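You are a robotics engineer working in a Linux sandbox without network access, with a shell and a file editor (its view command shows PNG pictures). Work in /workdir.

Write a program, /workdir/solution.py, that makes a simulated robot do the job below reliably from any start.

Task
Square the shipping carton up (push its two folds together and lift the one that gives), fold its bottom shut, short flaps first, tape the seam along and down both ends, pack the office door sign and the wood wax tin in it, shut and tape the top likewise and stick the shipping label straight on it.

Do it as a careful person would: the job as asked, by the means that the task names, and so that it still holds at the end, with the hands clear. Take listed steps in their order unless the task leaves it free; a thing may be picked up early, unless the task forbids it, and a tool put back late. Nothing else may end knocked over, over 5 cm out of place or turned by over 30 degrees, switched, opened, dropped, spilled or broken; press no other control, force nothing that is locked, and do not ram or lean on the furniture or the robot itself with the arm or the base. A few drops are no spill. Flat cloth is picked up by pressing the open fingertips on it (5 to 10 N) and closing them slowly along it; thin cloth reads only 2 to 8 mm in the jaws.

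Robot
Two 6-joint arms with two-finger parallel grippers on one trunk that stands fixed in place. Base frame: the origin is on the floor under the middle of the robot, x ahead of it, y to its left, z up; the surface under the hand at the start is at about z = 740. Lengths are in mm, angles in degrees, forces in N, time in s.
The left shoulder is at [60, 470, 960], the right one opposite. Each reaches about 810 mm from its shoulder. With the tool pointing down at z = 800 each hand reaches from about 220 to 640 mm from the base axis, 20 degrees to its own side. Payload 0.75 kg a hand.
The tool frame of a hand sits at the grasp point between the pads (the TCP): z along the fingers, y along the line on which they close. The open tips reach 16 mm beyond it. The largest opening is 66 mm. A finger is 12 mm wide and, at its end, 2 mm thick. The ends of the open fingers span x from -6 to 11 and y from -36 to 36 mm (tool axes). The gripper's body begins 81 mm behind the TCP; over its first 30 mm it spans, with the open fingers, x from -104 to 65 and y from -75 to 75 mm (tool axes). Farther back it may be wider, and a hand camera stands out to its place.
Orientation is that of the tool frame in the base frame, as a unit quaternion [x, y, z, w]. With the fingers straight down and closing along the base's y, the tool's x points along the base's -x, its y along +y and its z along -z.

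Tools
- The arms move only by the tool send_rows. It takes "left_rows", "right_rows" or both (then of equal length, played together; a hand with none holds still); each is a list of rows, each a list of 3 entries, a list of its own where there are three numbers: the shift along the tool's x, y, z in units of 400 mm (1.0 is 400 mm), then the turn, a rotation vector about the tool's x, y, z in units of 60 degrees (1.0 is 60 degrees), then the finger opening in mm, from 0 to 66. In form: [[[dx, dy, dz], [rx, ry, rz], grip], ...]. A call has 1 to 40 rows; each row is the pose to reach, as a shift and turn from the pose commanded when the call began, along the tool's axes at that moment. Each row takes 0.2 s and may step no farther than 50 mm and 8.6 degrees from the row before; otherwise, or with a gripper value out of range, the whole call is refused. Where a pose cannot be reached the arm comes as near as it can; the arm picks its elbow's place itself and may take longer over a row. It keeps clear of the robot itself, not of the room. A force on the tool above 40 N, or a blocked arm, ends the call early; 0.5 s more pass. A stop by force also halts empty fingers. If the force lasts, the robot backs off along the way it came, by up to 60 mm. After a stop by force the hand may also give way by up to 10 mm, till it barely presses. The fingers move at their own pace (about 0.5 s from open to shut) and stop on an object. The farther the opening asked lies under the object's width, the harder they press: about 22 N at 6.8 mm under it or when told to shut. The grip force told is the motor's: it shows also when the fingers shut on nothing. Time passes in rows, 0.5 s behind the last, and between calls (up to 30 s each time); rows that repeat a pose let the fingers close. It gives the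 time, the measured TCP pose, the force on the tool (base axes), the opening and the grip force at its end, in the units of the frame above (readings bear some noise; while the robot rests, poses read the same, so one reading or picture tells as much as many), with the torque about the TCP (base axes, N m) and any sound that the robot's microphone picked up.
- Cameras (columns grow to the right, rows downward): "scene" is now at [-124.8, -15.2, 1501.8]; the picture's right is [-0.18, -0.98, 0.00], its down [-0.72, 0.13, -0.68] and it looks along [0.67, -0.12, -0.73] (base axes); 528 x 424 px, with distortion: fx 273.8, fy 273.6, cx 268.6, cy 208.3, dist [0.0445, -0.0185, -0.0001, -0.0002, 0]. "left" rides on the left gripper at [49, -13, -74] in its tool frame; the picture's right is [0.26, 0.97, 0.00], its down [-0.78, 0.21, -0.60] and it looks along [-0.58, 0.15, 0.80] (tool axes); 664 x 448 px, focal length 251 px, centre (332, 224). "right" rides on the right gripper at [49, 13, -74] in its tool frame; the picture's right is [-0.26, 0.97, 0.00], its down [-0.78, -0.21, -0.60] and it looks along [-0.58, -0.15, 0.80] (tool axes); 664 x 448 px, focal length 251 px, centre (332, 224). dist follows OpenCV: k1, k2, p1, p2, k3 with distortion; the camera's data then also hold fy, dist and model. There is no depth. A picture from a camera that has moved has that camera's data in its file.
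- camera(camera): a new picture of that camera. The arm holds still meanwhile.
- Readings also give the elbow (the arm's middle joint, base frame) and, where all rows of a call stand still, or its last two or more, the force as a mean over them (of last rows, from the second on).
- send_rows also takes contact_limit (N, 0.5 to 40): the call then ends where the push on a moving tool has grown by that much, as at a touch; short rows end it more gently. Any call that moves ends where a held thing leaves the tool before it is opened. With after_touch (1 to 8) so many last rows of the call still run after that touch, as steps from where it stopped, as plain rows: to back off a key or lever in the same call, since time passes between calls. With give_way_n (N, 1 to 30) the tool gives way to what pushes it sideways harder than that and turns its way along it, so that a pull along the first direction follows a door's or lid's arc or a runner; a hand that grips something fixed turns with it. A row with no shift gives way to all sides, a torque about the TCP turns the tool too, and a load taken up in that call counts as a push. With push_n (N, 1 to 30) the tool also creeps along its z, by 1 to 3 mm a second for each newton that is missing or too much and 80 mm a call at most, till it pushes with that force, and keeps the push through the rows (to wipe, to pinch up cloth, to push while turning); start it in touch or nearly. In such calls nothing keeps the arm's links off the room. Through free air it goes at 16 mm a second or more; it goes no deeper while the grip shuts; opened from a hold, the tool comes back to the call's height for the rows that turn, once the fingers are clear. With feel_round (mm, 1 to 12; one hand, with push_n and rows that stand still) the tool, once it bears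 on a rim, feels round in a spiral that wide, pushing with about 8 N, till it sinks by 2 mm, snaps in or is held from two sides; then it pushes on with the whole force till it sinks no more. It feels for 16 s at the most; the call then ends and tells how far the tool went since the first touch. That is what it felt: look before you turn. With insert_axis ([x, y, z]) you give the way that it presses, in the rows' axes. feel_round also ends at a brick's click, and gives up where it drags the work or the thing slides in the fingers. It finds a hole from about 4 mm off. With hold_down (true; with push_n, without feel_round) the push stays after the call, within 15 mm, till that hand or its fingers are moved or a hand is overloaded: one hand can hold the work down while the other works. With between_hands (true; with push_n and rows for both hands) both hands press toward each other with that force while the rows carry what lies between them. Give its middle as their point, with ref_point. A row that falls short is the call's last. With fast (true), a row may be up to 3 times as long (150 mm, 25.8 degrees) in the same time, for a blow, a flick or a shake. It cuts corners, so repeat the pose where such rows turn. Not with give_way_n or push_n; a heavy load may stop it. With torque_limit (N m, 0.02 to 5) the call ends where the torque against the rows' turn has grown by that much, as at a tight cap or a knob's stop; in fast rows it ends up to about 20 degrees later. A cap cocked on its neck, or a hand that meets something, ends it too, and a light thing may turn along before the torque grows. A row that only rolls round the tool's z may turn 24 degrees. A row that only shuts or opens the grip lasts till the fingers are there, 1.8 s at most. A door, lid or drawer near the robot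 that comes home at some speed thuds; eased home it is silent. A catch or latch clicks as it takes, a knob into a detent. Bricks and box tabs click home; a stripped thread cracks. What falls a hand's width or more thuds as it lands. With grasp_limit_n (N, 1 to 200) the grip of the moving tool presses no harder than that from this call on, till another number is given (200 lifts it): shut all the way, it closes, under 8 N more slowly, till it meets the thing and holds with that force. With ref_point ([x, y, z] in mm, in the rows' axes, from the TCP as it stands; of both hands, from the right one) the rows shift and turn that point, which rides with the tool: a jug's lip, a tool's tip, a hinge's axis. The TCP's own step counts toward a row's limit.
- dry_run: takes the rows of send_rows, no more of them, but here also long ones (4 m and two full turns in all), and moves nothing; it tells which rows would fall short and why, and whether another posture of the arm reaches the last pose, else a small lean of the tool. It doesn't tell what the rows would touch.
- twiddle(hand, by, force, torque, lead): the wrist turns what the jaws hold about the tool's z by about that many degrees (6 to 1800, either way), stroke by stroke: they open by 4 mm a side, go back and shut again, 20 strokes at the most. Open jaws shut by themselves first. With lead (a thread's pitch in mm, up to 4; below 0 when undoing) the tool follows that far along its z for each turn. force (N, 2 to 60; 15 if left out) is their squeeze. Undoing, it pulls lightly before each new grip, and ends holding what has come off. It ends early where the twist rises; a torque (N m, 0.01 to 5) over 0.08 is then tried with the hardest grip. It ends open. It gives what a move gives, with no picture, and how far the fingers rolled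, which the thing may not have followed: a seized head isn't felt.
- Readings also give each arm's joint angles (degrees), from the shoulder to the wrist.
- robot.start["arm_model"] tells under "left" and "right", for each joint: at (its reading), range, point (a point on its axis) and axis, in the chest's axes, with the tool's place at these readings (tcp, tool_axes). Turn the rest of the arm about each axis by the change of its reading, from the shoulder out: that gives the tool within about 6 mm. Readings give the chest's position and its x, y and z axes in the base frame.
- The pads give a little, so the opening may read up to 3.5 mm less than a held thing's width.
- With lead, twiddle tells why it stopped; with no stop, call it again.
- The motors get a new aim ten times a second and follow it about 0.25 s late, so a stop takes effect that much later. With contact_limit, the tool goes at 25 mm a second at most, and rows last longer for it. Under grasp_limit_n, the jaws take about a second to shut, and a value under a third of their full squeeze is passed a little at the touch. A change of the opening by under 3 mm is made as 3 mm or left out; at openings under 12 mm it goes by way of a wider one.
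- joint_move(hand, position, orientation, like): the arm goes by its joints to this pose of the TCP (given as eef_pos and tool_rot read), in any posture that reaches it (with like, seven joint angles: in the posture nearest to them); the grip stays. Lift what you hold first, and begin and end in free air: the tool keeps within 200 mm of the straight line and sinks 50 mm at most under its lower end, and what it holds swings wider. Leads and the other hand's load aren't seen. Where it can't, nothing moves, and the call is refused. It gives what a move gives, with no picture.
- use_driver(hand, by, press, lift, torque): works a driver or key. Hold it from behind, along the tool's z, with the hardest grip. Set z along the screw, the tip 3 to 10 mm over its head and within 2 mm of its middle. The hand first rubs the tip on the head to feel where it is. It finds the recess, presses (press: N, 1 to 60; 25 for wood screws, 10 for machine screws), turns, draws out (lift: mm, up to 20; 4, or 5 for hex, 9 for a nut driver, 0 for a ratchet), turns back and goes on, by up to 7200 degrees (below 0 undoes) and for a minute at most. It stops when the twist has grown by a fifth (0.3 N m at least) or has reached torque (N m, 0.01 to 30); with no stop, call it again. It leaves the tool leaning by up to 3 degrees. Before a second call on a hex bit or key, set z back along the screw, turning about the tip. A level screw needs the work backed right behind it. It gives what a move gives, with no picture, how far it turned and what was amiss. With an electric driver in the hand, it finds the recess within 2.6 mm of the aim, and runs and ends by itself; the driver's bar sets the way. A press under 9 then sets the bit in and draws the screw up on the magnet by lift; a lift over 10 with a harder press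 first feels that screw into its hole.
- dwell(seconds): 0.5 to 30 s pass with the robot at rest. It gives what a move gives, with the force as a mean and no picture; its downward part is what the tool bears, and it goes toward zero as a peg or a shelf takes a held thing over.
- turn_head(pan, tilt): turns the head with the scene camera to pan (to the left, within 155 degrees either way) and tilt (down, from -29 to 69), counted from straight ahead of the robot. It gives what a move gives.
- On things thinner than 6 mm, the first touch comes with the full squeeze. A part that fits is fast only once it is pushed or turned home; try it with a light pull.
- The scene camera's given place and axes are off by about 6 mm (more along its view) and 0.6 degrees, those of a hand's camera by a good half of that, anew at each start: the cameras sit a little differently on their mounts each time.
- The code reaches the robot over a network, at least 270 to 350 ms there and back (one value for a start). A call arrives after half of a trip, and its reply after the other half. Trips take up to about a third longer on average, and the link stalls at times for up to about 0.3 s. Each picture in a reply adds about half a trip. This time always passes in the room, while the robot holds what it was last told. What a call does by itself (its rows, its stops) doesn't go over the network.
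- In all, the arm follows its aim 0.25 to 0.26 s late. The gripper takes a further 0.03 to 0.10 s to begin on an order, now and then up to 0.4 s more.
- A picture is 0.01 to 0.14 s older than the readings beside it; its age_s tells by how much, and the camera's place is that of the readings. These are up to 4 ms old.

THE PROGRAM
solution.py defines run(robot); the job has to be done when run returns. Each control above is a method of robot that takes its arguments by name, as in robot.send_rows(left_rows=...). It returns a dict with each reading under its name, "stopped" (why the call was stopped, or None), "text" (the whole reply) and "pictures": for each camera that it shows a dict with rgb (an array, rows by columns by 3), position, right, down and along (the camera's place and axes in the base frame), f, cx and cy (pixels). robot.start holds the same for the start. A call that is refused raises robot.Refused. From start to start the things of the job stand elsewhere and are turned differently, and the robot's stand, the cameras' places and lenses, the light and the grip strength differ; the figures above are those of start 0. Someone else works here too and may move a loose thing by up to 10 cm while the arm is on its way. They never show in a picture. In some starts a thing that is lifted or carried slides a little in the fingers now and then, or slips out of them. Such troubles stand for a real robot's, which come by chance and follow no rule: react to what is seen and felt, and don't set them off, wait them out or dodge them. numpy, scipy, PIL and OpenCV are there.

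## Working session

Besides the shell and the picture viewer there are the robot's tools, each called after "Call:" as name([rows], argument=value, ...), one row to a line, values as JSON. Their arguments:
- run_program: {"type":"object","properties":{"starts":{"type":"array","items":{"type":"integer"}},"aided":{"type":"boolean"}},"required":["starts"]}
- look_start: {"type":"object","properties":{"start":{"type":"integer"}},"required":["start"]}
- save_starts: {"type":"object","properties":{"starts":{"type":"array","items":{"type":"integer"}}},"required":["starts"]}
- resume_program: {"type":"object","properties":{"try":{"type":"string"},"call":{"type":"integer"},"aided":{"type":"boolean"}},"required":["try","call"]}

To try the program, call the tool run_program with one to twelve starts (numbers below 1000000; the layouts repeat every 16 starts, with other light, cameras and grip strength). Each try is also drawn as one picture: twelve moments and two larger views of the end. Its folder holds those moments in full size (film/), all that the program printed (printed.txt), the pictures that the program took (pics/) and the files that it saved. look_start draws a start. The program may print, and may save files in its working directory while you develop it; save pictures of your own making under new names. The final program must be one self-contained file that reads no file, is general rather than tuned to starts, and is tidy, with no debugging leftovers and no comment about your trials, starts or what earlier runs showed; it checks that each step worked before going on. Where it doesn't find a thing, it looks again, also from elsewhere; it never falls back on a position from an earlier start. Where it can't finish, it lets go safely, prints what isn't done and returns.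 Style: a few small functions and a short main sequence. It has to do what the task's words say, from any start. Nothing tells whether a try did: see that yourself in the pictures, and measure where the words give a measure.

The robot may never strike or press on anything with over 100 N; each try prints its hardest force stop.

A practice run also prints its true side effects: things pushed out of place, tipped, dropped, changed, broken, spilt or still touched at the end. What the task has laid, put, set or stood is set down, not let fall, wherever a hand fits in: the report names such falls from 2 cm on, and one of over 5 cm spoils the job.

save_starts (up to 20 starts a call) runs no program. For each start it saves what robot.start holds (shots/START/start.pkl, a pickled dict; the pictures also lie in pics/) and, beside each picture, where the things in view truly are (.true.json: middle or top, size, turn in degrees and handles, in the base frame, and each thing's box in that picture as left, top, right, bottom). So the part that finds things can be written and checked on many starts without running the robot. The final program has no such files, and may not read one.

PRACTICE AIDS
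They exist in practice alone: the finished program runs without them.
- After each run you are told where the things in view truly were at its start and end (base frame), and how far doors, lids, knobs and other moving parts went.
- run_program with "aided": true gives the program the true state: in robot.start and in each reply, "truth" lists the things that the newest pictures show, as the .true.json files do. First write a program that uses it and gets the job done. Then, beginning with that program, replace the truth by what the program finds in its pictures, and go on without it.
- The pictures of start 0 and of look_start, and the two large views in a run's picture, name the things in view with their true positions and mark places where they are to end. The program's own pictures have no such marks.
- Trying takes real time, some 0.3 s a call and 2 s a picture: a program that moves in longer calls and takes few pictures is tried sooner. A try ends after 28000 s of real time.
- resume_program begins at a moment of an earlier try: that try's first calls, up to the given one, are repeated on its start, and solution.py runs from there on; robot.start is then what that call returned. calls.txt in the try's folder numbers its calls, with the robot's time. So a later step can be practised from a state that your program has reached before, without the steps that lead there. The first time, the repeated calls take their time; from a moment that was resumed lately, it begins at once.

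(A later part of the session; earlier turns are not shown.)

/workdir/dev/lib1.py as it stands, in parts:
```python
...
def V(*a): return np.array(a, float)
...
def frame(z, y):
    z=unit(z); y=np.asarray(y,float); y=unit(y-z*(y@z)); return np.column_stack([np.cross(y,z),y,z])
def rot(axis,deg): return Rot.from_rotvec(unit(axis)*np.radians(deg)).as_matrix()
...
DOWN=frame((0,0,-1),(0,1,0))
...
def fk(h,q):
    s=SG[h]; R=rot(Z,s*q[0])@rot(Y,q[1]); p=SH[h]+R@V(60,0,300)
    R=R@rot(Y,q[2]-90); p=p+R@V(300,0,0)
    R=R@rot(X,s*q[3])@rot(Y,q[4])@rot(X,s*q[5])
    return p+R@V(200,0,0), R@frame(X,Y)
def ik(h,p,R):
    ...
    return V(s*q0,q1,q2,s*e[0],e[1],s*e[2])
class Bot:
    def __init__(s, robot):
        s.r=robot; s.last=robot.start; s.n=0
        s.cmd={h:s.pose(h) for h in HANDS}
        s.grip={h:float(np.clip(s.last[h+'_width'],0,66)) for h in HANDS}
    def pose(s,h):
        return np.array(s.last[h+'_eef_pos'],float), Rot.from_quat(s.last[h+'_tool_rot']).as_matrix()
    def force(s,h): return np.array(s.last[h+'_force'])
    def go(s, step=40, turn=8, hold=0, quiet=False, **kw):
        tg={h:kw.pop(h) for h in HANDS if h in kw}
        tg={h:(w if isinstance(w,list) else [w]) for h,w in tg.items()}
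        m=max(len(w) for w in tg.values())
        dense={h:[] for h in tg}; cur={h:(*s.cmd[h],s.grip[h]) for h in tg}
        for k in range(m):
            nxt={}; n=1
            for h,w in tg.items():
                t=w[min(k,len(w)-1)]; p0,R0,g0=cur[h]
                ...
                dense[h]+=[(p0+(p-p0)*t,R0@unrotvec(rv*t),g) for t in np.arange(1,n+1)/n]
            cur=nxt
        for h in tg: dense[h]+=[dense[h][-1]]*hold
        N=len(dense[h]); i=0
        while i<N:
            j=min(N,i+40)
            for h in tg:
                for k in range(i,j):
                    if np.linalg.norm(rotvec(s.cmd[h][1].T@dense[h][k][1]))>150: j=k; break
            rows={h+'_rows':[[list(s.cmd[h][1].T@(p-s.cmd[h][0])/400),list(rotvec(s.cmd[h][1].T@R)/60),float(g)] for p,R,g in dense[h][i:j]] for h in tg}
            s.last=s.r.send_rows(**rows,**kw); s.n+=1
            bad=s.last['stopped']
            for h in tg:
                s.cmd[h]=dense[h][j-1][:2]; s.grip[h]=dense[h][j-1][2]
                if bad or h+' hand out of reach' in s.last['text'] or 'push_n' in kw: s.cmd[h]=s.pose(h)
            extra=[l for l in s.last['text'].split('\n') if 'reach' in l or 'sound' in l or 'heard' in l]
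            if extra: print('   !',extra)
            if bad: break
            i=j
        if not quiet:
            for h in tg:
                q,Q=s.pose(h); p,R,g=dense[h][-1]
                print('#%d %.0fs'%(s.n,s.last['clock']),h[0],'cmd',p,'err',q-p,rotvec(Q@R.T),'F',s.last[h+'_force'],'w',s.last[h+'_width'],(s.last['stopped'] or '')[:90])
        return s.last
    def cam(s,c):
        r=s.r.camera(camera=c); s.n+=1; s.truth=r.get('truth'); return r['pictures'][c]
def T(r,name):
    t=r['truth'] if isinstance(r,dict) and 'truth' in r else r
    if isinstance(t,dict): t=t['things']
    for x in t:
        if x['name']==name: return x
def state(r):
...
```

View /tmp/m.png

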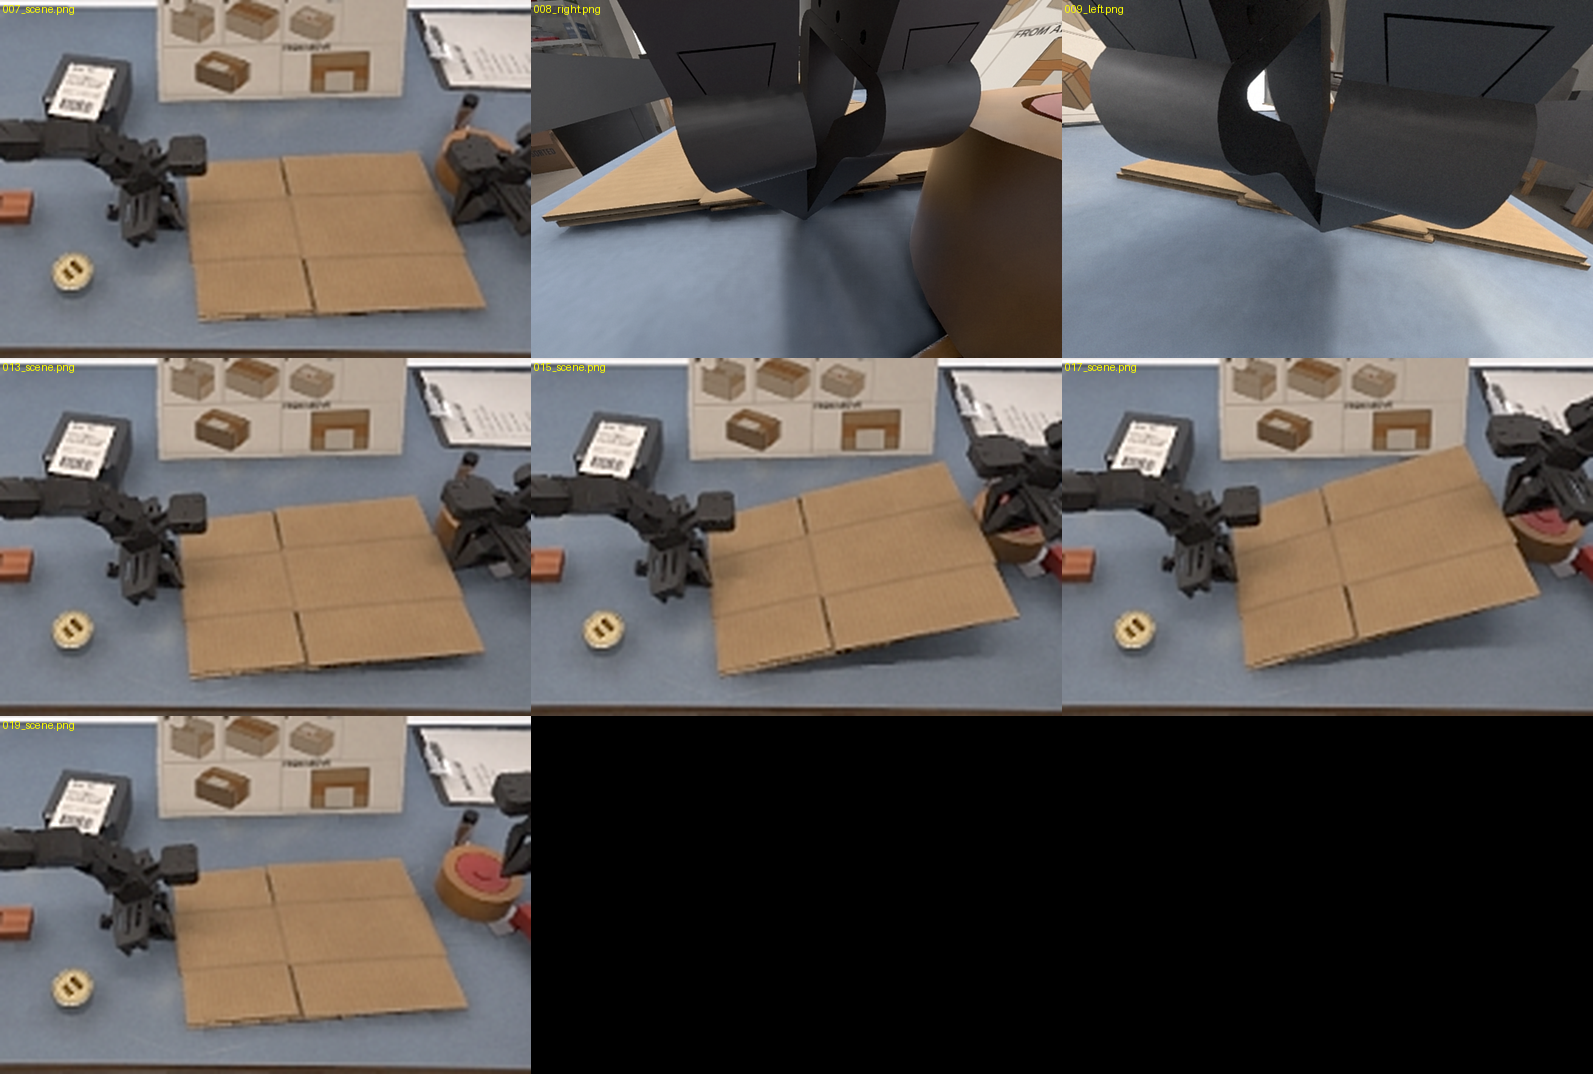

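```bash
cd /workdir && cat >> dev/lib1.py <<'E'
def cframe(r):
    c=T(r,'shipping carton inside'); a=np.radians(c['yaw']); u=V(np.cos(a),np.sin(a),0); v=np.cross(Z,u)
    o=V(*c['top'][:2],740)+v*45
    return o,u,v
def ang(r):
    for n in ('left wall','right wall','back wall'):
        x=T(r,'shipping carton '+n)
        if x: return x['now'] if n!='back wall' else 180-x['now']
def tip(p,R,g=0): return (p-R[:,2]*16,R,g)
E
cat > dev/e1.py <<'E'
def run(robot):
    b=Bot(robot); r=robot.start
    for tl_,tr_,hl,hr in ((17,17,1,3),(35,0,1,3),(5,5,3,10),(40,40,3,10),(0,0,1,3)):
        o,u,v=cframe(r)
        P=lambda a,bb,z:o+u*a+v*bb+Z*z
        RL=rot(v,-tl_)@frame(-Z,v); RR=rot(v,tr_)@frame(-Z,-v)
        print('---',tl_,tr_,hl,hr,RL[:,2],RR[:,2],ik('left',*tip(P(-125,-20,3),RL)[:2]))
        b.go(left=tip(P(-125,-20,60),RL),right=tip(P(275,-20,60),RR),quiet=True)
        b.go(left=tip(P(-125,-20,20),RL),right=tip(P(275,-20,20),RR),quiet=True)
        b.go(left=tip(P(-125,-20,-15),RL),contact_limit=5,quiet=True)
        b.go(right=tip(P(275,-20,-15),RR),contact_limit=5,quiet=True)
        pl=b.cmd['left'][0]+Z*(hl-2); pr=b.cmd['right'][0]+Z*(hr-1); print(pl,pr)
        b.go(left=(pl+u*10,),right=(pr-u*10,),step=5)
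        for d in (25,40,55,70):
            r=b.go(left=(pl+u*(10+(d-10)*.6),),right=(pr-u*d,),step=5); state(r)
            if ang(r)>5 or r['stopped']: break
        if ang(r)>5: break
        r=b.go(right=(b.cmd['right'][0]+Z*15,),step=3); state(r)
        if ang(r)>5: break
        r=b.go(left=[(pl,),(pl+Z*50,)],right=[(pr,),(pr+Z*50,)],quiet=True)
    b.cam('scene')
E
cat dev/lib1.py dev/e1.py > solution.py
```

```text
(no output)
```

Call:
run_program(starts=[11], aided=true)

```text
start 11: the program ran to its end; ended at 93 s after 56 calls; force stops 0; side effects: none; picture: runs/007_start11/film.png
truly, at the start (base frame, mm): shipping carton middle [456.0, -57.0, 742.0], turned -79.0 degrees; office door sign middle [393.0, 158.0, 752.0], turned 173.0 degrees; shipping carton inside top [412.0, -65.0, 818.0], turned -79.0 degrees; wood wax tin middle [447.0, 309.0, 753.0], turned -99.0 degrees; shipping label middle [560.0, 192.0, 815.0], turned -80.0 degrees; shipping carton left bottom flap middle [366.0, -39.0, 748.0], turned to 0.0 degrees (shut 90.0, open 0.0); label feeder middle [585.0, 196.0, 777.0], turned -80.0 degrees; shipping carton front bottom flap middle [368.0, -74.0, 742.0], turned to 0.0 degrees (shut 90.0, open 0.0); shipping carton back bottom flap middle [397.0, -221.0, 751.0], turned to 0.0 degrees (shut 90.0, open 0.0); shipping carton left wall middle [449.0, -22.0, 748.0], turned to 2.0 degrees (shut 90.0, open 0.0); shipping carton back wall middle [484.0, -204.0, 751.0], turned to 178.0 degrees (shut 90.0, open 0.0); shipping carton left top flap middle [532.0, -6.0, 748.0], turned to 0.0 degrees (shut 90.0, open 0.0); shipping carton front top flap middle [543.0, -40.0, 742.0], turned to 0.0 degrees (shut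 90.0, open 0.0)
truly, at the end (base frame, mm): shipping carton middle [509.0, -73.0, 742.0], turned -82.0 degrees; office door sign middle [393.0, 158.0, 752.0], turned 173.0 degrees; shipping carton inside top [465.0, -79.0, 818.0], turned -82.0 degrees; wood wax tin middle [447.0, 309.0, 753.0], turned -99.0 degrees; shipping label middle [560.0, 192.0, 815.0], turned -80.0 degrees; red tape gun middle [487.0, -478.0, 769.0], turned 27.0 degrees; shipping carton left wall middle [504.0, -38.0, 748.0], turned to 2.0 degrees (shut 90.0, open 0.0); shipping carton left bottom flap middle [420.0, -50.0, 748.0], turned to 0.0 degrees (shut 90.0, open 0.0); shipping carton front bottom flap middle [421.0, -85.0, 742.0], turned to 0.1 degrees (shut 90.0, open 0.0); shipping carton right bottom flap middle [450.0, -268.0, 744.0], turned to -0.0 degrees (shut 90.0, open 0.0); shipping carton left top flap middle [589.0, -27.0, 748.0], turned to 0.0 degrees (shut 90.0, open 0.0); shipping carton back wall middle [529.0, -221.0, 751.0], turned to 178.0 degrees (shut 90.0, open 0.0); shipping carton right top flap middle [618.0, -245.0, 744.0], turned to -0.0 degrees (shut 90.0, open 0.0); shipping carton front top flap middle [597.0, -61.0, 742.0], turned to 0.0 degrees (shut 90.0, open 0.0); shipping carton back bottom flap middle [441.0, -233.0, 751.0], turned to 0.0 degrees (shut 90.0, open 0.0); shipping carton back top flap middle [617.0, -210.0, 751.0], turned to 0.0 degrees (shut 90.0, open 0.0)
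truly, parts that move: shipping carton left bottom flap turns from 90 (shut) to 0 (open) degrees: 0 at the start, 0 to 0 on the way, 0 at the end; shipping carton front bottom flap turns from 90 (shut) to 0 (open) degrees: 0 at the start, 0 to 0.1 on the way, 0.1 at the end; shipping carton back bottom flap turns from 90 (shut) to 0 (open) degrees: 0 at the start, 0 to 0 on the way, 0 at the end; shipping carton left wall turns from 90 (shut) to 0 (open) degrees: 2 at the start, 2 to 2.1 on the way, 2 at the end; shipping carton back wall turns from 90 (shut) to 0 (open) degrees: 178 at the start, 177.9 to 178 on the way, 178 at the end; shipping carton left top flap turns from 90 (shut) to 0 (open) degrees: 0 at the start, 0 to 0 on the way, 0 at the end; shipping carton front top flap turns from 90 (shut) to 0 (open) degrees: 0 at the start, 0 to 0 on the way, 0 at the end; shipping carton back top flap turns from 90 (shut) to 0 (open) degrees: 0 at the start, 0 to 0 on the way, 0 at the end
w 0.0 
     i[467, -83, 818] y-83 tNone [511, -78, 742] y-83 t0 Bw=178 lw=2 Bbf=0 lbf=0 Btf=0 ltf=0 fbf=0 ftf=0
--- 0 0 1 3 [ 0.  0. -1.] [ 0.  0. -1.] [ 45.7  64.8  39.5   0.   75.7 -36.3]
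[472.5  49.4 756.4] [ 530.8 -347.2  757.3]
#49 84s l cmd [473.9  39.5 756.4] err [3.  2.9 4. ] [-0.2 -0.3  0.2] F [-4.5, 6.2, 0.6] w 0.0 
#49 84s r cmd [ 529.4 -337.3  757.3] err [ 0.9 -8.3 -1.8] [-0.1  0.1 -0.5] F [0.6, -0.5, -0.8] w 0.0 
   ! ['left hand out of reach, approached as far as the arm can: row 3 (row 3: joint 2 at its end (1 is at the shoulder); short by 4.0 mm and 0.0 degrees)']
#50 85s l cmd [475.1  30.6 756.4] err [ 2.6 11.5  3.4] [ 0.2 -0.1  0.6] F [-6.7, 8.4, 2.0] w 0.0 
#50 85s r cmd [ 527.3 -322.4  757.3] err [  1.5 -19.5  -1.1] [-0.2  0.3 -1.1] F [-2.1, -4.1, -0.3] w 0.0 
     i[464, -79, 819] y-82 tNone [508, -73, 742] y-82 t0 lw=2 lbf=0 Bw=178 ltf=0 fbf=0 Bbf=0 Btf=0 ftf=0
   ! ['left hand out of reach, approached as far as the arm can: row 2 (row 2: joint 2 at its end (1 is at the shoulder); short by 6.0 mm and 0.0 degrees)']
#51 86s l cmd [476.4  21.7 756.4] err [ 1.1 21.3  2.3] [-0.1 -0.2  0.1] F [-1.0, 5.8, 5.5] w 0.0 
#51 86s r cmd [ 525.2 -307.6  757.3] err [  5.3 -34.1   0.7] [-0.4  0.1 -1.7] F [-3.0, -6.2, 1.3] w 0.0 
     i[465, -79, 819] y-82 tNone [509, -73, 742] y-82 t0 lw=2 lbf=0 Bw=178 ltf=0 fbf=0 Bbf=0 Btf=0 ftf=0
   ! ['left hand out of reach, approached as far as the arm can: row 2 (row 2: joint 2 at its end (1 is at the shoulder); short by 6.0 mm and 0.0 degrees)']
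#52 88s l cmd [477.6  12.8 756.4] err [ 0.3 30.1  2.4] [ 0.1 -0.1  0.2] F [-6.8, 9.8, 2.9] w 0.0 
#52 88s r cmd [ 523.1 -292.7  757.3] err [  9.2 -48.9   2. ] [-0.5 -0.  -1.9] F [-3.9, -7.9, 0.7] w 0.0 
     i[465, -79, 820] y-82 tNone [509, -73, 743] y-82 t1 lw=2 lbf=0 Bw=178 ltf=0 fbf=0 Bbf=0 Btf=0 ftf=0
   ! ['left hand out of reach, approached as far as the arm can: row 1 (row 1: joint 2 at its end (1 is at the shoulder); short by 4.0 mm and 0.0 degrees)']
#53 89s l cmd [478.9   3.8 756.4] err [-0.1 38.7  2.5] [0.2 0.  0.2] F [-6.5, 13.0, 3.5] w 0.0 
#53 89s r cmd [ 521.1 -277.9  757.3] err [ 11.4 -63.6   2. ] [-0.6 -0.  -2.1] F [-0.9, -8.7, -0.5] w 0.0 
     i[466, -78, 820] y-82 tNone [510, -73, 743] y-82 t1 lw=2 lbf=0 Bw=178 ltf=0 fbf=0 Bbf=0 Btf=0 ftf=0
#54 90s r cmd [ 521.1 -277.9  772.3] err [  7.3 -64.  -10.8] [-0.9  1.  -2.1] F [2.0, -7.8, -3.2] w 0.0 
     i[465, -78, 820] y-82 tNone [509, -73, 743] y-82 t1 lw=2 lbf=0 Bw=178 ltf=0 fbf=0 Bbf=0 Btf=0 ftf=0
```

```bash
cd /workdir; cut -c1-170 runs/007*/printed.txt | head -70
```

```text
--- 17 17 1 3 [ 0.1 -0.3 -1. ] [-0.1  0.3 -1. ] [ 45.4  43.6  84.9  15.1  38.3 -44.4]
[417.   68.  755.4] [ 491.5 -331.5  759.9]
#5 10s l cmd [418.9  58.2 755.4] err [1.3 2.5 3. ] [ 0.1 -0.2  0.1] F [-3.5, 3.3, 0.9] w 0.0 
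#5 10s r cmd [ 489.6 -321.7  759.9] err [-1.2 -0.7 -1.8] [-0.1  0.4 -0.1] F [0.9, -1.0, -1.7] w 0.0 
#6 12s l cmd [420.6  49.3 755.4] err [2.5 9.8 1.3] [0.8 0.4 0.5] F [-5.9, 10.2, 4.5] w 0.0 
#6 12s r cmd [ 486.7 -307.   759.9] err [  3.  -15.8  -2.3] [-0.5  0.4 -1.5] F [-0.9, -5.4, 2.3] w 0.0 
     i[413, -67, 818] y-79 tNone [457, -59, 742] y-79 t0 lw=2 lbf=0 Bw=178 ltf=0 Bbf=0 fbf=0 ftf=0 Btf=0
#7 13s l cmd [422.3  40.5 755.4] err [ 7.2 17.   1.4] [1.4 0.6 1. ] F [-11.9, 19.3, 11.4] w 0.0 
#7 13s r cmd [ 483.9 -292.2  759.9] err [  8.2 -33.   -2.5] [-1.1  0.1 -2.9] F [0.3, -13.0, 3.7] w 0.0 
     i[418, -69, 818] y-79 tNone [462, -60, 742] y-79 t0 lw=2 lbf=0 Bw=178 ltf=0 Bbf=0 fbf=0 ftf=0 Btf=0
#8 15s l cmd [424.1  31.7 755.4] err [12.  24.6  1.3] [2.  0.8 1.7] F [-12.6, 24.1, 13.9] w 0.0 
#8 15s r cmd [ 481.  -277.5  759.9] err [ 15.4 -49.7  -2.2] [-1.6 -0.5 -4.4] F [-0.6, -18.9, 0.7] w 0.0 
     i[424, -70, 819] y-80 tNone [468, -62, 742] y-80 t0 lw=2 lbf=0 Bw=178 ltf=0 Bbf=0 fbf=0 ftf=0 Btf=0
#9 17s l cmd [425.8  22.8 755.4] err [16.5 32.6  1.3] [2.8 1.2 2.1] F [0.1, 1.3, 3.4] w 0.0 stopped in row 3 (right hand): the arm was blocked (hand on something outside)
#9 17s r cmd [ 478.1 -262.8  759.9] err [ 23.  -64.6  -1.6] [-1.9 -1.1 -5.6] F [2.0, 0.9, 0.3] w 0.0 stopped in row 3 (right hand): the arm was blocked (hand on something
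     i[430, -71, 818] y-80 tNone [474, -63, 742] y-80 t0 lw=2 lbf=0 Bw=178 ltf=0 Bbf=0 fbf=0 ftf=0 Btf=0
#10 19s r cmd [ 501.1 -327.4  773.3] err [-3.4 -0.7 -7.3] [-0.1  0.7  0. ] F [1.8, 1.1, -2.2] w 0.0 
     i[430, -71, 818] y-80 tNone [474, -63, 742] y-80 t0 lw=2 lbf=0 Bw=178 ltf=0 Bbf=0 fbf=0 ftf=0 Btf=0
--- 35 0 1 3 [ 0.1 -0.6 -0.8] [ 0.  0. -1.] [ 39.7  43.3  93.   56.1  26.5 -87.9]
[430.6  62.6 758.7] [ 507.2 -337.4  757.3]
#16 28s l cmd [432.3  52.8 758.7] err [1.1 1.9 3.1] [ 0.  -0.4 -0.2] F [-2.3, 2.7, 1.3] w 0.0 
#16 28s r cmd [ 505.5 -327.6  757.3] err [ 1.3 -8.  -1.8] [-0.2 -0.  -0.5] F [-1.2, -2.1, 4.5] w 0.0 
#17 30s l cmd [433.9  43.9 758.7] err [3.1 6.4 2.7] [ 0.3 -0.2  0.1] F [-5.4, 9.9, 5.5] w 0.0 
#17 30s r cmd [ 502.9 -312.8  757.3] err [  1.1 -15.9  -1.1] [-0.7  0.3 -0.9] F [-2.1, -6.8, 0.8] w 0.0 
     i[432, -67, 819] y-81 tNone [476, -60, 742] y-81 t0 lw=2 lbf=0 Bw=178 fbf=0 ltf=0 Bbf=0 Btf=0 ftf=0
#18 32s l cmd [435.5  35.  758.7] err [ 8.1 13.7  2. ] [ 0.6 -0.2  0.6] F [-8.9, 16.5, 9.6] w 0.0 
#18 32s r cmd [ 500.3 -298.   757.3] err [  8.6 -33.7   1. ] [-1.3  0.1 -2.3] F [-2.3, -12.8, 0.9] w 0.0 
     i[438, -69, 819] y-81 tNone [483, -63, 742] y-81 t0 lw=2 lbf=0 Bw=178 fbf=0 ltf=0 Bbf=0 Btf=0 ftf=0
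#19 33s l cmd [437.   26.2 758.7] err [13.9 21.7  1.8] [ 0.8 -0.   1.2] F [-11.2, 21.9, 13.1] w 0.0 
#19 33s r cmd [ 497.6 -283.2  757.3] err [ 12.8 -51.   -0.7] [-2.   0.1 -3.5] F [-1.7, -19.0, 0.6] w 0.0 
     i[444, -70, 819] y-82 tNone [488, -64, 742] y-82 t0 lw=2 lbf=0 Bw=178 fbf=0 ltf=0 Bbf=0 Btf=0 ftf=0
#20 35s l cmd [438.6  17.3 758.7] err [22.2 30.7  1.5] [ 1.1 -0.1  2.1] F [-13.5, 28.6, 14.9] w 0.0 
#20 35s r cmd [ 495.  -268.5  757.3] err [ 19.1 -67.5  -0.8] [-2.6  0.2 -5. ] F [-1.3, -24.1, 0.6] w 0.0 
     i[452, -71, 819] y-83 tNone [496, -65, 742] y-83 t0 lw=2 lbf=0 Bw=178 fbf=0 ltf=0 Bbf=0 Btf=0 ftf=0
#21 36s r cmd [ 495.  -268.5  772.3] err [ 15.8 -68.4 -12.3] [-3.1  1.2 -5. ] F [2.6, -20.2, -2.2] w 0.0 
     i[451, -70, 820] y-84 tNone [496, -66, 743] y-84 t1 lw=2 lbf=0 Bw=178 fbf=0 ltf=0 Bbf=0 Btf=0 ftf=0
--- 5 5 3 10 [ 0.  -0.1 -1. ] [-0.   0.1 -1. ] [ 45.2  53.4  62.8   3.5  59.8 -38.5]
[449.8  66.1 757.9] [ 506.8 -330.8  764.8]
#27 47s l cmd [451.2  56.2 757.9] err [2.9 4.2 3.4] [ 0.1 -0.1  0.1] F [-4.5, 5.9, 2.3] w 0.0 
#27 47s r cmd [ 505.4 -320.9  764.8] err [-6.3 -5.9 -8.3] [-0.7  2.  -0.2] F [-0.2, -1.8, -2.3] w 0.0 
#28 49s l cmd [452.4  47.3 757.9] err [ 5.  11.6  1.5] [0.9 0.2 0.6] F [-7.0, 11.6, 2.1] w 0.0 
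#28 49s r cmd [ 503.3 -306.   764.8] err [ -1.4 -22.2  -6.6] [-1.3  1.8 -1.7] F [-0.8, -6.8, -0.9] w 0.0 
     i[442, -65, 819] y-82 tNone [486, -59, 742] y-82 t0 lw=2 lbf=0 Bw=178 ltf=0 Bbf=0 fbf=0 ftf=0 Btf=0
#29 50s l cmd [453.7  38.4 757.9] err [10.4 19.9  1.4] [1.5 0.4 1.3] F [-9.1, 17.4, 5.8] w 0.0 
#29 50s r cmd [ 501.2 -291.2  764.8] err [  7.3 -37.5  -2.1] [-1.6  0.9 -3.1] F [-1.3, -12.9, 0.2] w 0.0 
     i[448, -64, 820] y-82 tNone [493, -59, 744] y-82 t1 lw=2 lbf=0 Bw=178 ltf=0 Bbf=0 fbf=0 ftf=0 Btf=0
#30 52s l cmd [454.9  29.5 757.9] err [17.3 28.4  1.6] [2.2 0.3 1.9] F [-12.0, 21.3, 9.2] w 0.0 
#30 52s r cmd [ 499.1 -276.3  764.8] err [ 12.6 -53.7  -0.4] [-2.1  0.8 -4.3] F [-2.1, -18.2, 0.4] w 0.0 
     i[455, -64, 821] y-82 tNone [499, -60, 744] y-82 t1 lw=2 lbf=0 Bw=178 ltf=0 Bbf=0 fbf=0 ftf=0 Btf=0
#31 54s l cmd [456.2  20.5 757.9] err [23.3 36.8  1.5] [2.7 0.5 2.8] F [2.3, -2.1, 2.9] w 0.0 stopped in row 4 (right hand): the arm was blocked (hand on something outsid
#31 54s r cmd [ 497.1 -261.5  764.8] err [ 19.3 -68.6  -1.1] [-2.4  0.6 -5.9] F [1.5, 0.4, -0.5] w 0.0 stopped in row 4 (right hand): the arm was blocked (hand on somethi
     i[462, -66, 818] y-83 tNone [506, -61, 742] y-83 t0 lw=2 lbf=0 Bw=178 ltf=0 Bbf=0 fbf=0 ftf=0 Btf=0
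#32 56s r cmd [ 516.4 -330.1  778.7] err [-2.9 -0.5 -7.5] [-0.2  0.8  0.2] F [2.5, 1.3, -1.3] w 0.0 
     i[462, -66, 818] y-83 tNone [506, -61, 742] y-83 t0 lw=2 lbf=0 Bw=178 ltf=0 Bbf=0 fbf=0 ftf=0 Btf=0
--- 40 40 3 10 [ 0.1 -0.6 -0.8] [-0.1  0.6 -0.8] [ 34.5  47.9  86.1  62.   33.1 -98.5]
[468.4  69.2 762.3] [ 525.  -342.9  793. ]
#38 65s l cmd [469.6  59.3 762.3] err [0.3 1.8 3.2] [ 0.1 -0.1  0. ] F [-3.9, 1.7, 2.1] w 0.0 
#38 65s r cmd [ 523.8 -333.   793. ] err [-1.5 -2.1 -6. ] [-0.1  0.8  0.1] F [3.9, 0.1, -2.2] w 0.0 
#39 66s l cmd [470.7  50.3 762.3] err [1.9 2.1 3.5] [ 0.2 -0.1  0.3] F [-3.6, 3.2, 1.3] w 0.0 
#39 66s r cmd [ 522.  -318.1  793. ] err [-1.7 -2.7 -4.8] [-0.1  0.9  0.3] F [5.1, 0.3, -2.2] w 0.0 
     i[462, -66, 818] y-83 tNone [506, -61, 742] y-83 t0 lw=2 lbf=0 Bw=178 ltf=0 Bbf=0 fbf=0 Btf=0 ftf=0
#40 68s l cmd [471.8  41.4 762.3] err [3.1 3.5 4.2] [ 0.1 -0.3  0.4] F [-3.7, 3.5, 1.5] w 0.0 
#40 68s r cmd [ 520.1 -303.2  793. ] err [-1.7 -3.7 -5.7] [-0.2  1.   0.3] F [5.5, 0.1, -2.8] w 0.0 
     i[463, -68, 818] y-83 tNone [507, -63, 742] y-83 t0 lw=2 lbf=0 Bw=178 Bbf=0 ltf=0 fbf=0 Btf=0 ftf=0
#41 70s l cmd [472.9  32.5 762.3] err [4.1 3.7 4.8] [-0.  -0.3  0.6] F [-3.9, 3.7, 3.8] w 0.0 
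#41 70s r cmd [ 518.3 -288.3  793. ] err [-1.9 -2.8 -6.1] [-0.1  1.   0.4] F [4.6, -0.3, -3.1] w 0.0 
     i[465, -76, 818] y-83 tNone [509, -70, 742] y-83 t0 lw=2 Bw=178 lbf=0 Bbf=0 ltf=0 fbf=0 Btf=0 ftf=0
#42 71s l cmd [474.   23.5 762.3] err [5.2 4.8 4.8] [-0.  -0.3  0.6] F [-2.8, 3.8, 3.2] w 0.0 
#42 71s r cmd [ 516.5 -273.4  793. ] err [-2.5 -3.9 -6.5] [-0.2  1.1  0.4] F [3.5, -0.2, -1.5] w 0.0 
     i[467, -83, 818] y-83 tNone [511, -77, 742] y-83 t0 Bw=178 lw=2 Bbf=0 lbf=0 Btf=0 ltf=0 fbf=0 ftf=0
```

```bash
cd /workdir; python3 - <<'E'
from PIL import Image
a=Image.open('runs/006_start1/pics/008_right.png').rotate(180).crop((0,180,332,300)).resize((1328,480),Image.BICUBIC)
b=Image.open('runs/006_start1/pics/009_left.png').rotate(180).crop((332,230,664,350)).resize((1328,480),Image.BICUBIC)
W=Image.new('RGB',(1328,960)); W.paste(a,(0,0)); W.paste(b,(0,480)); W.point(lambda v:255*(v/255)**.7).save('/tmp/m.png')
E
```

```text
(no output)
```

View /tmp/m.png

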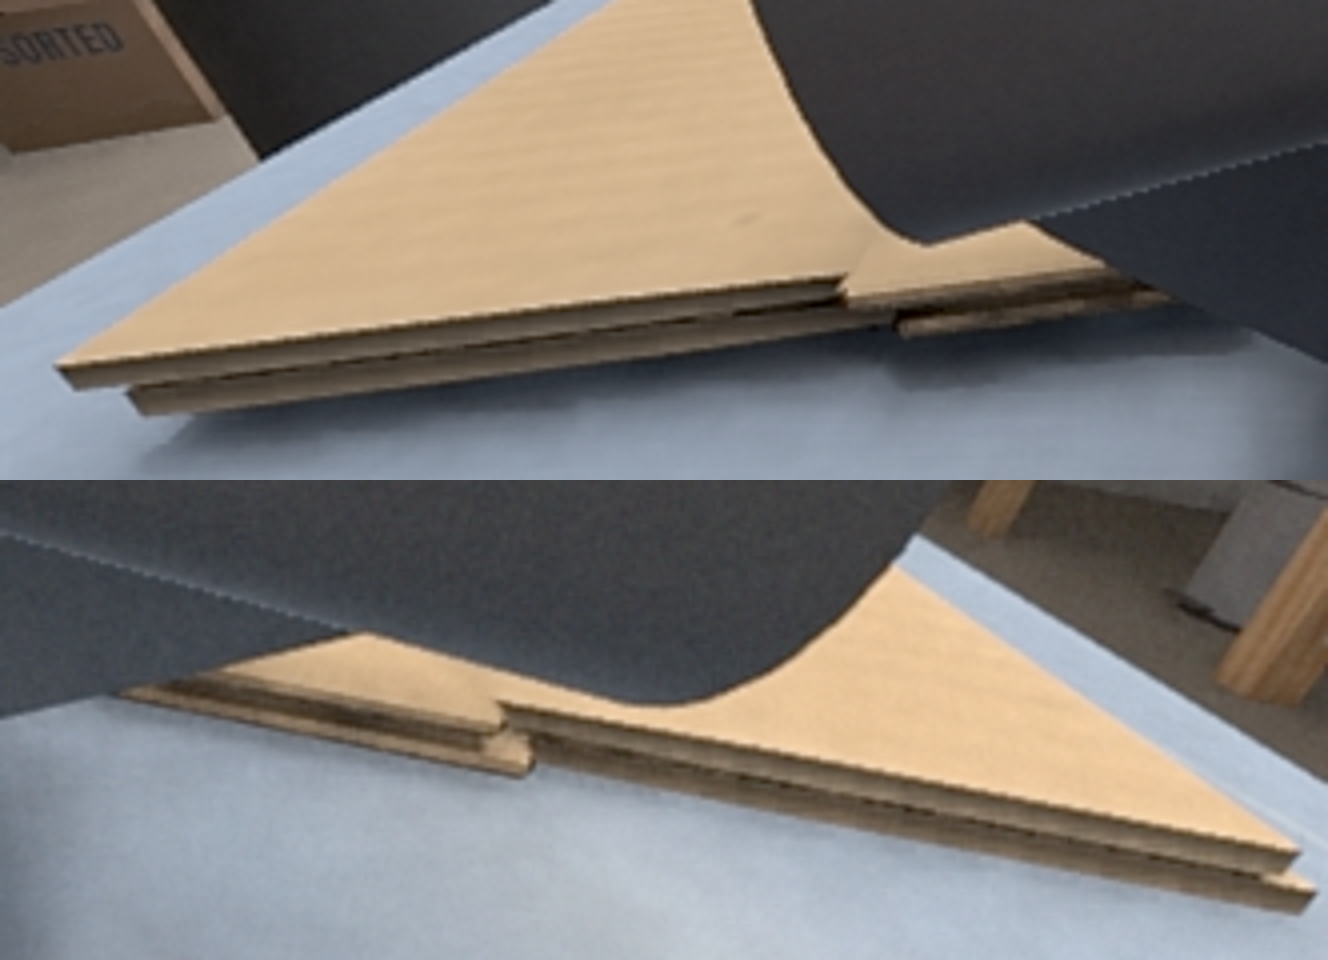

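```bash
cd /workdir && cat > dev/e1.py <<'E'
def run(robot):
    b=Bot(robot); r=robot.start
    o,u,v=cframe(r)
    # pull the carton towards the robot first
    p=o+u*100-v*10
    b.go(right=tip(p+Z*40,DOWN,66),quiet=True); b.go(right=tip(p-Z*5,DOWN,66),contact_limit=6)
    r=b.go(right=(b.cmd['right'][0]-Z*2+V(-60,20,0),),step=15); state(r)
    r=b.go(right=(b.cmd['right'][0]+Z*60,),quiet=True)
    for gl,gr in ((0,12),(0,16),(0,8),(4,12),(4,18)):
        o,u,v=cframe(r)
        P=lambda a,bb,z:o+u*a+v*bb+Z*z
        RL=rot(v,-33)@frame(-Z,-u); RR=rot(v,33)@frame(-Z,u)
        print('---',gl,gr,ik('left',*tip(P(-125,-30,3),RL)[:2]),ik('right',*tip(P(275,-30,3),RR)[:2]))
        b.go(left=tip(P(-125,-30,60),RL,gl),right=tip(P(280,-30,60),RR,gr),quiet=True)
        b.go(left=tip(P(-125,-30,20),RL,gl),right=tip(P(280,-30,25),RR,gr),quiet=True)
        b.go(left=tip(P(-125,-30,-15),RL,gl),contact_limit=5,quiet=True)
        b.go(right=tip(P(280,-30,-15),RR,gr),contact_limit=5,quiet=True)
        pl=b.cmd['left'][0]-Z*4; pr=b.cmd['right'][0]-Z*1; print(b.cmd['left'][0],b.cmd['right'][0])
        b.go(left=(pl+u*15,),right=(pr-u*20,),step=5)
        for d in (40,60):
            r=b.go(left=(pl+u*(15+(d-20)*.4),),right=(pr-u*d+Z*(d-20)*.2,),step=5); state(r)
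            if ang(r)>5 or r['stopped']: break
        if ang(r)>5: break
        r=b.go(right=(b.cmd['right'][0]+Z*20,),step=3); state(r)
        b.cam('right')
        if ang(r)>5: break
        r=b.go(left=[(pl,),(pl+Z*50,)],right=[(pr,),(pr+Z*50,)],quiet=True)
    b.cam('scene'); b.cam('left')
E
cat dev/lib1.py dev/e1.py > solution.py
```

```text
(no output)
```

Call:
run_program(starts=[11], aided=true)

```text
start 11: the program crashed; ended at 13 s after 6 calls; force stops 0; side effects: none; picture: runs/008_start11/film.png
truly, at the start (base frame, mm): shipping carton middle [456.0, -57.0, 742.0], turned -79.0 degrees; office door sign middle [393.0, 158.0, 752.0], turned 173.0 degrees; shipping carton inside top [412.0, -65.0, 818.0], turned -79.0 degrees; wood wax tin middle [447.0, 309.0, 753.0], turned -99.0 degrees; shipping label middle [560.0, 192.0, 815.0], turned -80.0 degrees; shipping carton left bottom flap middle [366.0, -39.0, 748.0], turned to 0.0 degrees (shut 90.0, open 0.0); label feeder middle [585.0, 196.0, 777.0], turned -80.0 degrees; shipping carton front bottom flap middle [368.0, -74.0, 742.0], turned to 0.0 degrees (shut 90.0, open 0.0); shipping carton back bottom flap middle [397.0, -221.0, 751.0], turned to 0.0 degrees (shut 90.0, open 0.0); shipping carton left wall middle [449.0, -22.0, 748.0], turned to 2.0 degrees (shut 90.0, open 0.0); shipping carton back wall middle [484.0, -204.0, 751.0], turned to 178.0 degrees (shut 90.0, open 0.0); shipping carton left top flap middle [532.0, -6.0, 748.0], turned to 0.0 degrees (shut 90.0, open 0.0); shipping carton front top flap middle [543.0, -40.0, 742.0], turned to 0.0 degrees (shut 90.0, open 0.0)
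truly, at the end (base frame, mm): shipping carton middle [434.0, -42.0, 742.0], turned -91.0 degrees; office door sign middle [393.0, 158.0, 752.0], turned 173.0 degrees; shipping carton inside top [389.0, -41.0, 818.0], turned -91.0 degrees; wood wax tin middle [447.0, 309.0, 753.0], turned -99.0 degrees; shipping label middle [560.0, 192.0, 815.0], turned -80.0 degrees; shipping carton right wall middle [429.0, -227.0, 744.0], turned to 2.0 degrees (shut 90.0, open 0.0); shipping carton right bottom flap middle [344.0, -225.0, 744.0], turned to 0.0 degrees (shut 90.0, open 0.0); shipping carton back wall middle [430.0, -192.0, 751.0], turned to 178.0 degrees (shut 90.0, open 0.0); shipping carton back bottom flap middle [341.0, -190.0, 751.0], turned to 0.0 degrees (shut 90.0, open 0.0); shipping carton back top flap middle [519.0, -194.0, 751.0], turned to 0.0 degrees (shut 90.0, open 0.0); shipping carton left wall middle [435.0, -7.0, 748.0], turned to 2.0 degrees (shut 90.0, open 0.0); shipping carton left bottom flap middle [350.0, -5.0, 748.0], turned to 0.0 degrees (shut 90.0, open 0.0); red tape gun middle [484.0, -458.0, 769.0], turned 31.0 degrees; shipping carton left top flap middle [519.0, -9.0, 748.0], turned to 0.0 degrees (shut 90.0, open 0.0); shipping carton front bottom flap middle [345.0, -40.0, 742.0], turned to 0.0 degrees (shut 90.0, open 0.0); label feeder middle [585.0, 196.0, 777.0], turned -80.0 degrees
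truly, parts that move: shipping carton left bottom flap turns from 90 (shut) to 0 (open) degrees: 0 at the start, 0 to 0 on the way, 0 at the end; shipping carton front bottom flap turns from 90 (shut) to 0 (open) degrees: 0 at the start, 0 to 0 on the way, 0 at the end; shipping carton back bottom flap turns from 90 (shut) to 0 (open) degrees: 0 at the start, 0 to 0 on the way, 0 at the end; shipping carton left wall turns from 90 (shut) to 0 (open) degrees: 2 at the start, 2 to 2 on the way, 2 at the end; shipping carton back wall turns from 90 (shut) to 0 (open) degrees: 178 at the start, 178 to 178 on the way, 178 at the end; shipping carton left top flap turns from 90 (shut) to 0 (open) degrees: 0 at the start, 0 to 0 on the way, 0 at the end; shipping carton front top flap turns from 90 (shut) to 0 (open) degrees: 0 at the start, 0 to 0 on the way, -0 at the end; shipping carton back top flap turns from 90 (shut) to 0 (open) degrees: 0 at the start, 0 to 0 on the way, 0 at the end
#2 5s r cmd [ 465.4 -156.5  751. ] err [-0.9  1.4 18.3] [-0.   0.3  0.2] F [-0.5, 0.2, 2.3] w 65.8 stopped in row 2 (right hand): the force on the tool changed by as much as was asked; the 
#3 7s r cmd [ 404.5 -135.1  767.3] err [ 6.9 -1.2  2.4] [ 0.2 -0.3 -0.3] F [5.8, 1.8, 2.9] w 66.1 
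     i[390, -43, 821] y-91 tNone [434, -42, 744] y-91 t1 Bw=178 Bbf=0 fbf=0 lw=2 Btf=0 lbf=0 ftf=-0 ltf=0
--- 0 12 [37.6 40.6 97.8 54.4 32.5 -8.1] [  6.1  29.8 122.8  58.9  39.1 136.3]
   ! ['right hand out of reach, approached as far as the arm can: row 19 (row 19: joint 6 at its end (1 is at the shoulder); short by 7.0 mm and 6.0 degrees)']
Traceback (most recent call last):
  File "solution.py", line 115, in run
    b.go(left=tip(P(-125,-30,60),RL,gl),right=tip(P(280,-30,60),RR,gr),quiet=True)
    ~~~~^^^^^^^^^^^^^^^^^^^^^^^^^^^^^^^^^^^^^^^^^^^^^^^^^^^^^^^^^^^^^^^^^^^^^^^^^^
  File "solution.py", line 61, in go
    s.last=s.r.send_rows(**rows,**kw); s.n+=1
           ~~~~~~~~~~~~~^^^^^^^^^^^^^
Refused: row 1 steps farther than a row can; nothing moved
```

```bash
cd /workdir; cut -c1-140 runs/008*/printed.txt | head -40; python3 dev/show.py - - 4 .6
```

```text
#2 5s r cmd [ 465.4 -156.5  751. ] err [-0.9  1.4 18.3] [-0.   0.3  0.2] F [-0.5, 0.2, 2.3] w 65.8 stopped in row 2 (right hand): the force 
#3 7s r cmd [ 404.5 -135.1  767.3] err [ 6.9 -1.2  2.4] [ 0.2 -0.3 -0.3] F [5.8, 1.8, 2.9] w 66.1 
     i[390, -43, 821] y-91 tNone [434, -42, 744] y-91 t1 Bw=178 Bbf=0 fbf=0 lw=2 Btf=0 lbf=0 ftf=-0 ltf=0
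--- 0 12 [37.6 40.6 97.8 54.4 32.5 -8.1] [  6.1  29.8 122.8  58.9  39.1 136.3]
   ! ['right hand out of reach, approached as far as the arm can: row 19 (row 19: joint 6 at its end (1 is at the shoulder); short by 7.0 mm
Traceback (most recent call last):
  File "solution.py", line 115, in run
    b.go(left=tip(P(-125,-30,60),RL,gl),right=tip(P(280,-30,60),RR,gr),quiet=True)
    ~~~~^^^^^^^^^^^^^^^^^^^^^^^^^^^^^^^^^^^^^^^^^^^^^^^^^^^^^^^^^^^^^^^^^^^^^^^^^^
  File "solution.py", line 61, in go
    s.last=s.r.send_rows(**rows,**kw); s.n+=1
           ~~~~~~~~~~~~~^^^^^^^^^^^^^
Refused: row 1 steps farther than a row can; nothing movedTraceback (most recent call last):
    fh = fp.fileno()
         ^^^^^^^^^
AttributeError: '_idat' object has no attribute 'fileno'

During handling of the above exception, another exception occurred:

Traceback (most recent call last):
  File "/workdir/dev/show.py", line 24, in <module>
    W.save('/tmp/m.png'); print(run,len(fs))
    ~~~~~~^^^^^^^^^^^^^^
ValueError: cannot write empty image
```

View /tmp/m.png

```bash
cd /workdir && python3 - <<'E'
s=open('dev/lib1.py').read()
s=s.replace("turn=8, hold=0","turn=7.5, hold=0").replace(">150: j=k",">100: j=k")
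s=s.replace("            if bad: break\n","            if bad or 'out of reach' in s.last['text']: break\n")
s=s.replace("    def cam(s,c):",'''    def joints(s,h):
        q=s.last[h+'_joint angles']; return V(q[0],q[1],*q[3:])
    def path(s,h,p,R,g=None):
        q0=s.joints(h); q0=near(ik(h,*s.cmd[h]),q0); q1=ik(h,p,R)
        if q1 is None: raise RuntimeError('out of reach %s %s'%(h,p))
        q1=near(q1,q0)
        n=int(np.abs(q1-q0).max()/6)+1
        return [(*fk(h,q0+(q1-q0)*t),g) for t in np.arange(1,n+1)/n]
    def fly(s,step=45,quiet=True,**kw):
        P={h:s.path(h,*t) for h,t in kw.items()}
        return s.go(step=step,quiet=quiet,**P)
    def cam(s,c):''')
s=s.replace("class Bot:",'''def near(q,q0):
    w=lambda a:(a+180)%360-180
    alt=V(*q[:3],w(q[3]+180),-q[4],w(q[5]+180))
    cost=lambda a:np.abs(a-q0)[3:].sum()+1000*(abs(a[3])>174 or abs(a[5])>174 or not -104<a[4]<125)
    return min((q,alt),key=cost)
class Bot:''')
open('dev/lib1.py','w').write(s)
s=open('dev/e1.py').read()
s=s.replace("frame(-Z,u)","frame(-Z,-u)").replace("b.go(left=tip(P(-125,-30,60)","b.fly(left=tip(P(-125,-30,60)").replace("-v*10","-v*10-u*25")
open('dev/e1.py','w').write(s)
E
cat dev/lib1.py dev/e1.py > solution.py
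```

```text
(no output)
```

Call:
run_program(starts=[11], aided=true)

```text
start 11: the program ran to its end; ended at 26 s after 15 calls; force stops 0; side effects: order box is still touched; order box right is still touched; order box back is still touched; picture: runs/009_start11/film.png
truly, at the start (base frame, mm): shipping carton middle [456.0, -57.0, 742.0], turned -79.0 degrees; office door sign middle [393.0, 158.0, 752.0], turned 173.0 degrees; shipping carton inside top [412.0, -65.0, 818.0], turned -79.0 degrees; wood wax tin middle [447.0, 309.0, 753.0], turned -99.0 degrees; shipping label middle [560.0, 192.0, 815.0], turned -80.0 degrees; shipping carton left bottom flap middle [366.0, -39.0, 748.0], turned to 0.0 degrees (shut 90.0, open 0.0); label feeder middle [585.0, 196.0, 777.0], turned -80.0 degrees; shipping carton front bottom flap middle [368.0, -74.0, 742.0], turned to 0.0 degrees (shut 90.0, open 0.0); shipping carton back bottom flap middle [397.0, -221.0, 751.0], turned to 0.0 degrees (shut 90.0, open 0.0); shipping carton left wall middle [449.0, -22.0, 748.0], turned to 2.0 degrees (shut 90.0, open 0.0); shipping carton back wall middle [484.0, -204.0, 751.0], turned to 178.0 degrees (shut 90.0, open 0.0); shipping carton left top flap middle [532.0, -6.0, 748.0], turned to 0.0 degrees (shut 90.0, open 0.0); shipping carton front top flap middle [543.0, -40.0, 742.0], turned to 0.0 degrees (shut 90.0, open 0.0)
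truly, at the end (base frame, mm): shipping carton middle [420.0, -36.0, 742.0], turned -81.0 degrees; office door sign middle [393.0, 158.0, 752.0], turned 173.0 degrees; shipping carton inside top [376.0, -43.0, 819.0], turned -81.0 degrees; wood wax tin middle [447.0, 309.0, 753.0], turned -99.0 degrees; shipping label middle [560.0, 192.0, 815.0], turned -80.0 degrees; shipping carton left wall middle [414.0, 0.0, 759.0], turned to 9.6 degrees (shut 90.0, open 0.0); shipping carton right wall middle [448.0, -218.0, 754.0], turned to 9.6 degrees (shut 90.0, open 0.0); shipping carton left bottom flap middle [331.0, -13.0, 759.0], turned to 0.0 degrees (shut 90.0, open 0.0); shipping carton right bottom flap middle [364.0, -231.0, 754.0], turned to -0.0 degrees (shut 90.0, open 0.0); shipping carton back wall middle [443.0, -182.0, 770.0], turned to 170.4 degrees (shut 90.0, open 0.0); shipping carton front bottom flap middle [332.0, -49.0, 742.0], turned to 0.1 degrees (shut 90.0, open 0.0); shipping carton left top flap middle [498.0, 13.0, 759.0], turned to 0.0 degrees (shut 90.0, open 0.0); shipping carton back bottom flap middle [355.0, -196.0, 770.0], turned to 0.0 degrees (shut 90.0, open 0.0); red tape gun middle [484.0, -458.0, 769.0], turned 31.0 degrees; shipping carton back top flap middle [530.0, -169.0, 770.0], turned to 0.0 degrees (shut 90.0, open 0.0); label feeder middle [585.0, 196.0, 777.0], turned -80.0 degrees
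truly, parts that move: shipping carton left bottom flap turns from 90 (shut) to 0 (open) degrees: 0 at the start, 0 to 0 on the way, 0 at the end; shipping carton front bottom flap turns from 90 (shut) to 0 (open) degrees: 0 at the start, 0 to 0.1 on the way, 0.1 at the end; shipping carton back bottom flap turns from 90 (shut) to 0 (open) degrees: 0 at the start, 0 to 0 on the way, 0 at the end; shipping carton left wall turns from 90 (shut) to 0 (open) degrees: 2 at the start, 2 to 9.6 on the way, 9.6 at the end; shipping carton back wall turns from 90 (shut) to 0 (open) degrees: 178 at the start, 170.4 to 178 on the way, 170.4 at the end; shipping carton left top flap turns from 90 (shut) to 0 (open) degrees: 0 at the start, 0 to 0 on the way, 0 at the end; shipping carton front top flap turns from 90 (shut) to 0 (open) degrees: 0 at the start, 0 to 0 on the way, 0 at the end; shipping carton back top flap turns from 90 (shut) to 0 (open) degrees: 0 at the start, 0 to 0 on the way, 0 at the end
#2 5s r cmd [ 460.7 -131.9  751. ] err [-0.7  1.3 18.8] [ 0.1  0.2 -0.3] F [-1.1, -0.3, 1.5] w 65.8 stopped in row 2 (right hand): the force on the tool changed by as much as was asked; the 
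#3 7s r cmd [ 400.  -110.6  767.8] err [ 7.8 -2.3  2.2] [ 0.1 -0.3 -0. ] F [5.6, 2.2, 3.3] w 66.1 
     i[368, -45, 818] y-82 tNone [412, -38, 742] y-82 t0 Bw=178 fbf=0 lw=2 Bbf=0 lbf=0 ftf=0 Btf=0 ltf=0
--- 0 12 [ 43.4  35.6 109.1  68.1  21.5 -10.4] [  5.8  33.6 113.6  49.1  46.  -41.3]
[365.8  90.3 757.4] [ 420.7 -325.6  761.3]
#9 19s l cmd [367.9  75.4 753.4] err [1.7 4.  3.6] [ 0.  -0.2  0.2] F [-4.4, 7.7, 6.3] w 0.0 
#9 19s r cmd [ 417.9 -305.8  760.3] err [ 2.7 -1.1  1.3] [-0.4 -0.8  0.2] F [-1.1, -0.8, -0.1] w 12.2 
#10 21s l cmd [369.   67.5 753.4] err [3.9 8.8 3.1] [ 0.4 -0.   0.6] F [-7.1, 13.7, 10.6] w 0.0 
#10 21s r cmd [ 415.1 -286.   764.3] err [  7.1 -19.1  -3.8] [-1.  -0.4 -1.6] F [-1.9, -10.7, 5.0] w 10.7 
     i[368, -41, 819] y-82 tNone [413, -34, 742] y-82 t0 lw=2 lbf=0 Bw=178 fbf=0 Bbf=0 ltf=0 ftf=0 Btf=0
#11 23s l cmd [370.1  59.6 753.4] err [ 6.4 15.6  3. ] [0.6 0.2 0.9] F [-12.2, 22.5, 18.3] w 0.0 
#11 23s r cmd [ 412.3 -266.2  768.3] err [ 16.2 -39.7  -7.7] [-1.9 -0.8 -4. ] F [-0.1, -18.4, 1.3] w 9.3 
     i[373, -42, 819] y-81 tNone [417, -36, 742] y-81 t0 lw=2 lbf=0 Bw=178 fbf=0 Bbf=0 ltf=0 ftf=0 Btf=0
#12 25s r cmd [ 412.3 -266.2  788.3] err [ 19.7 -38.4  -8. ] [-2.  -1.3 -4.7] F [3.4, -16.6, -1.7] w 9.3 
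     i[376, -43, 819] y-81 tNone [420, -36, 742] y-81 t0 lw=10 lbf=0 Bw=170 fbf=0 ltf=0 Bbf=0 ftf=0 Btf=0
```

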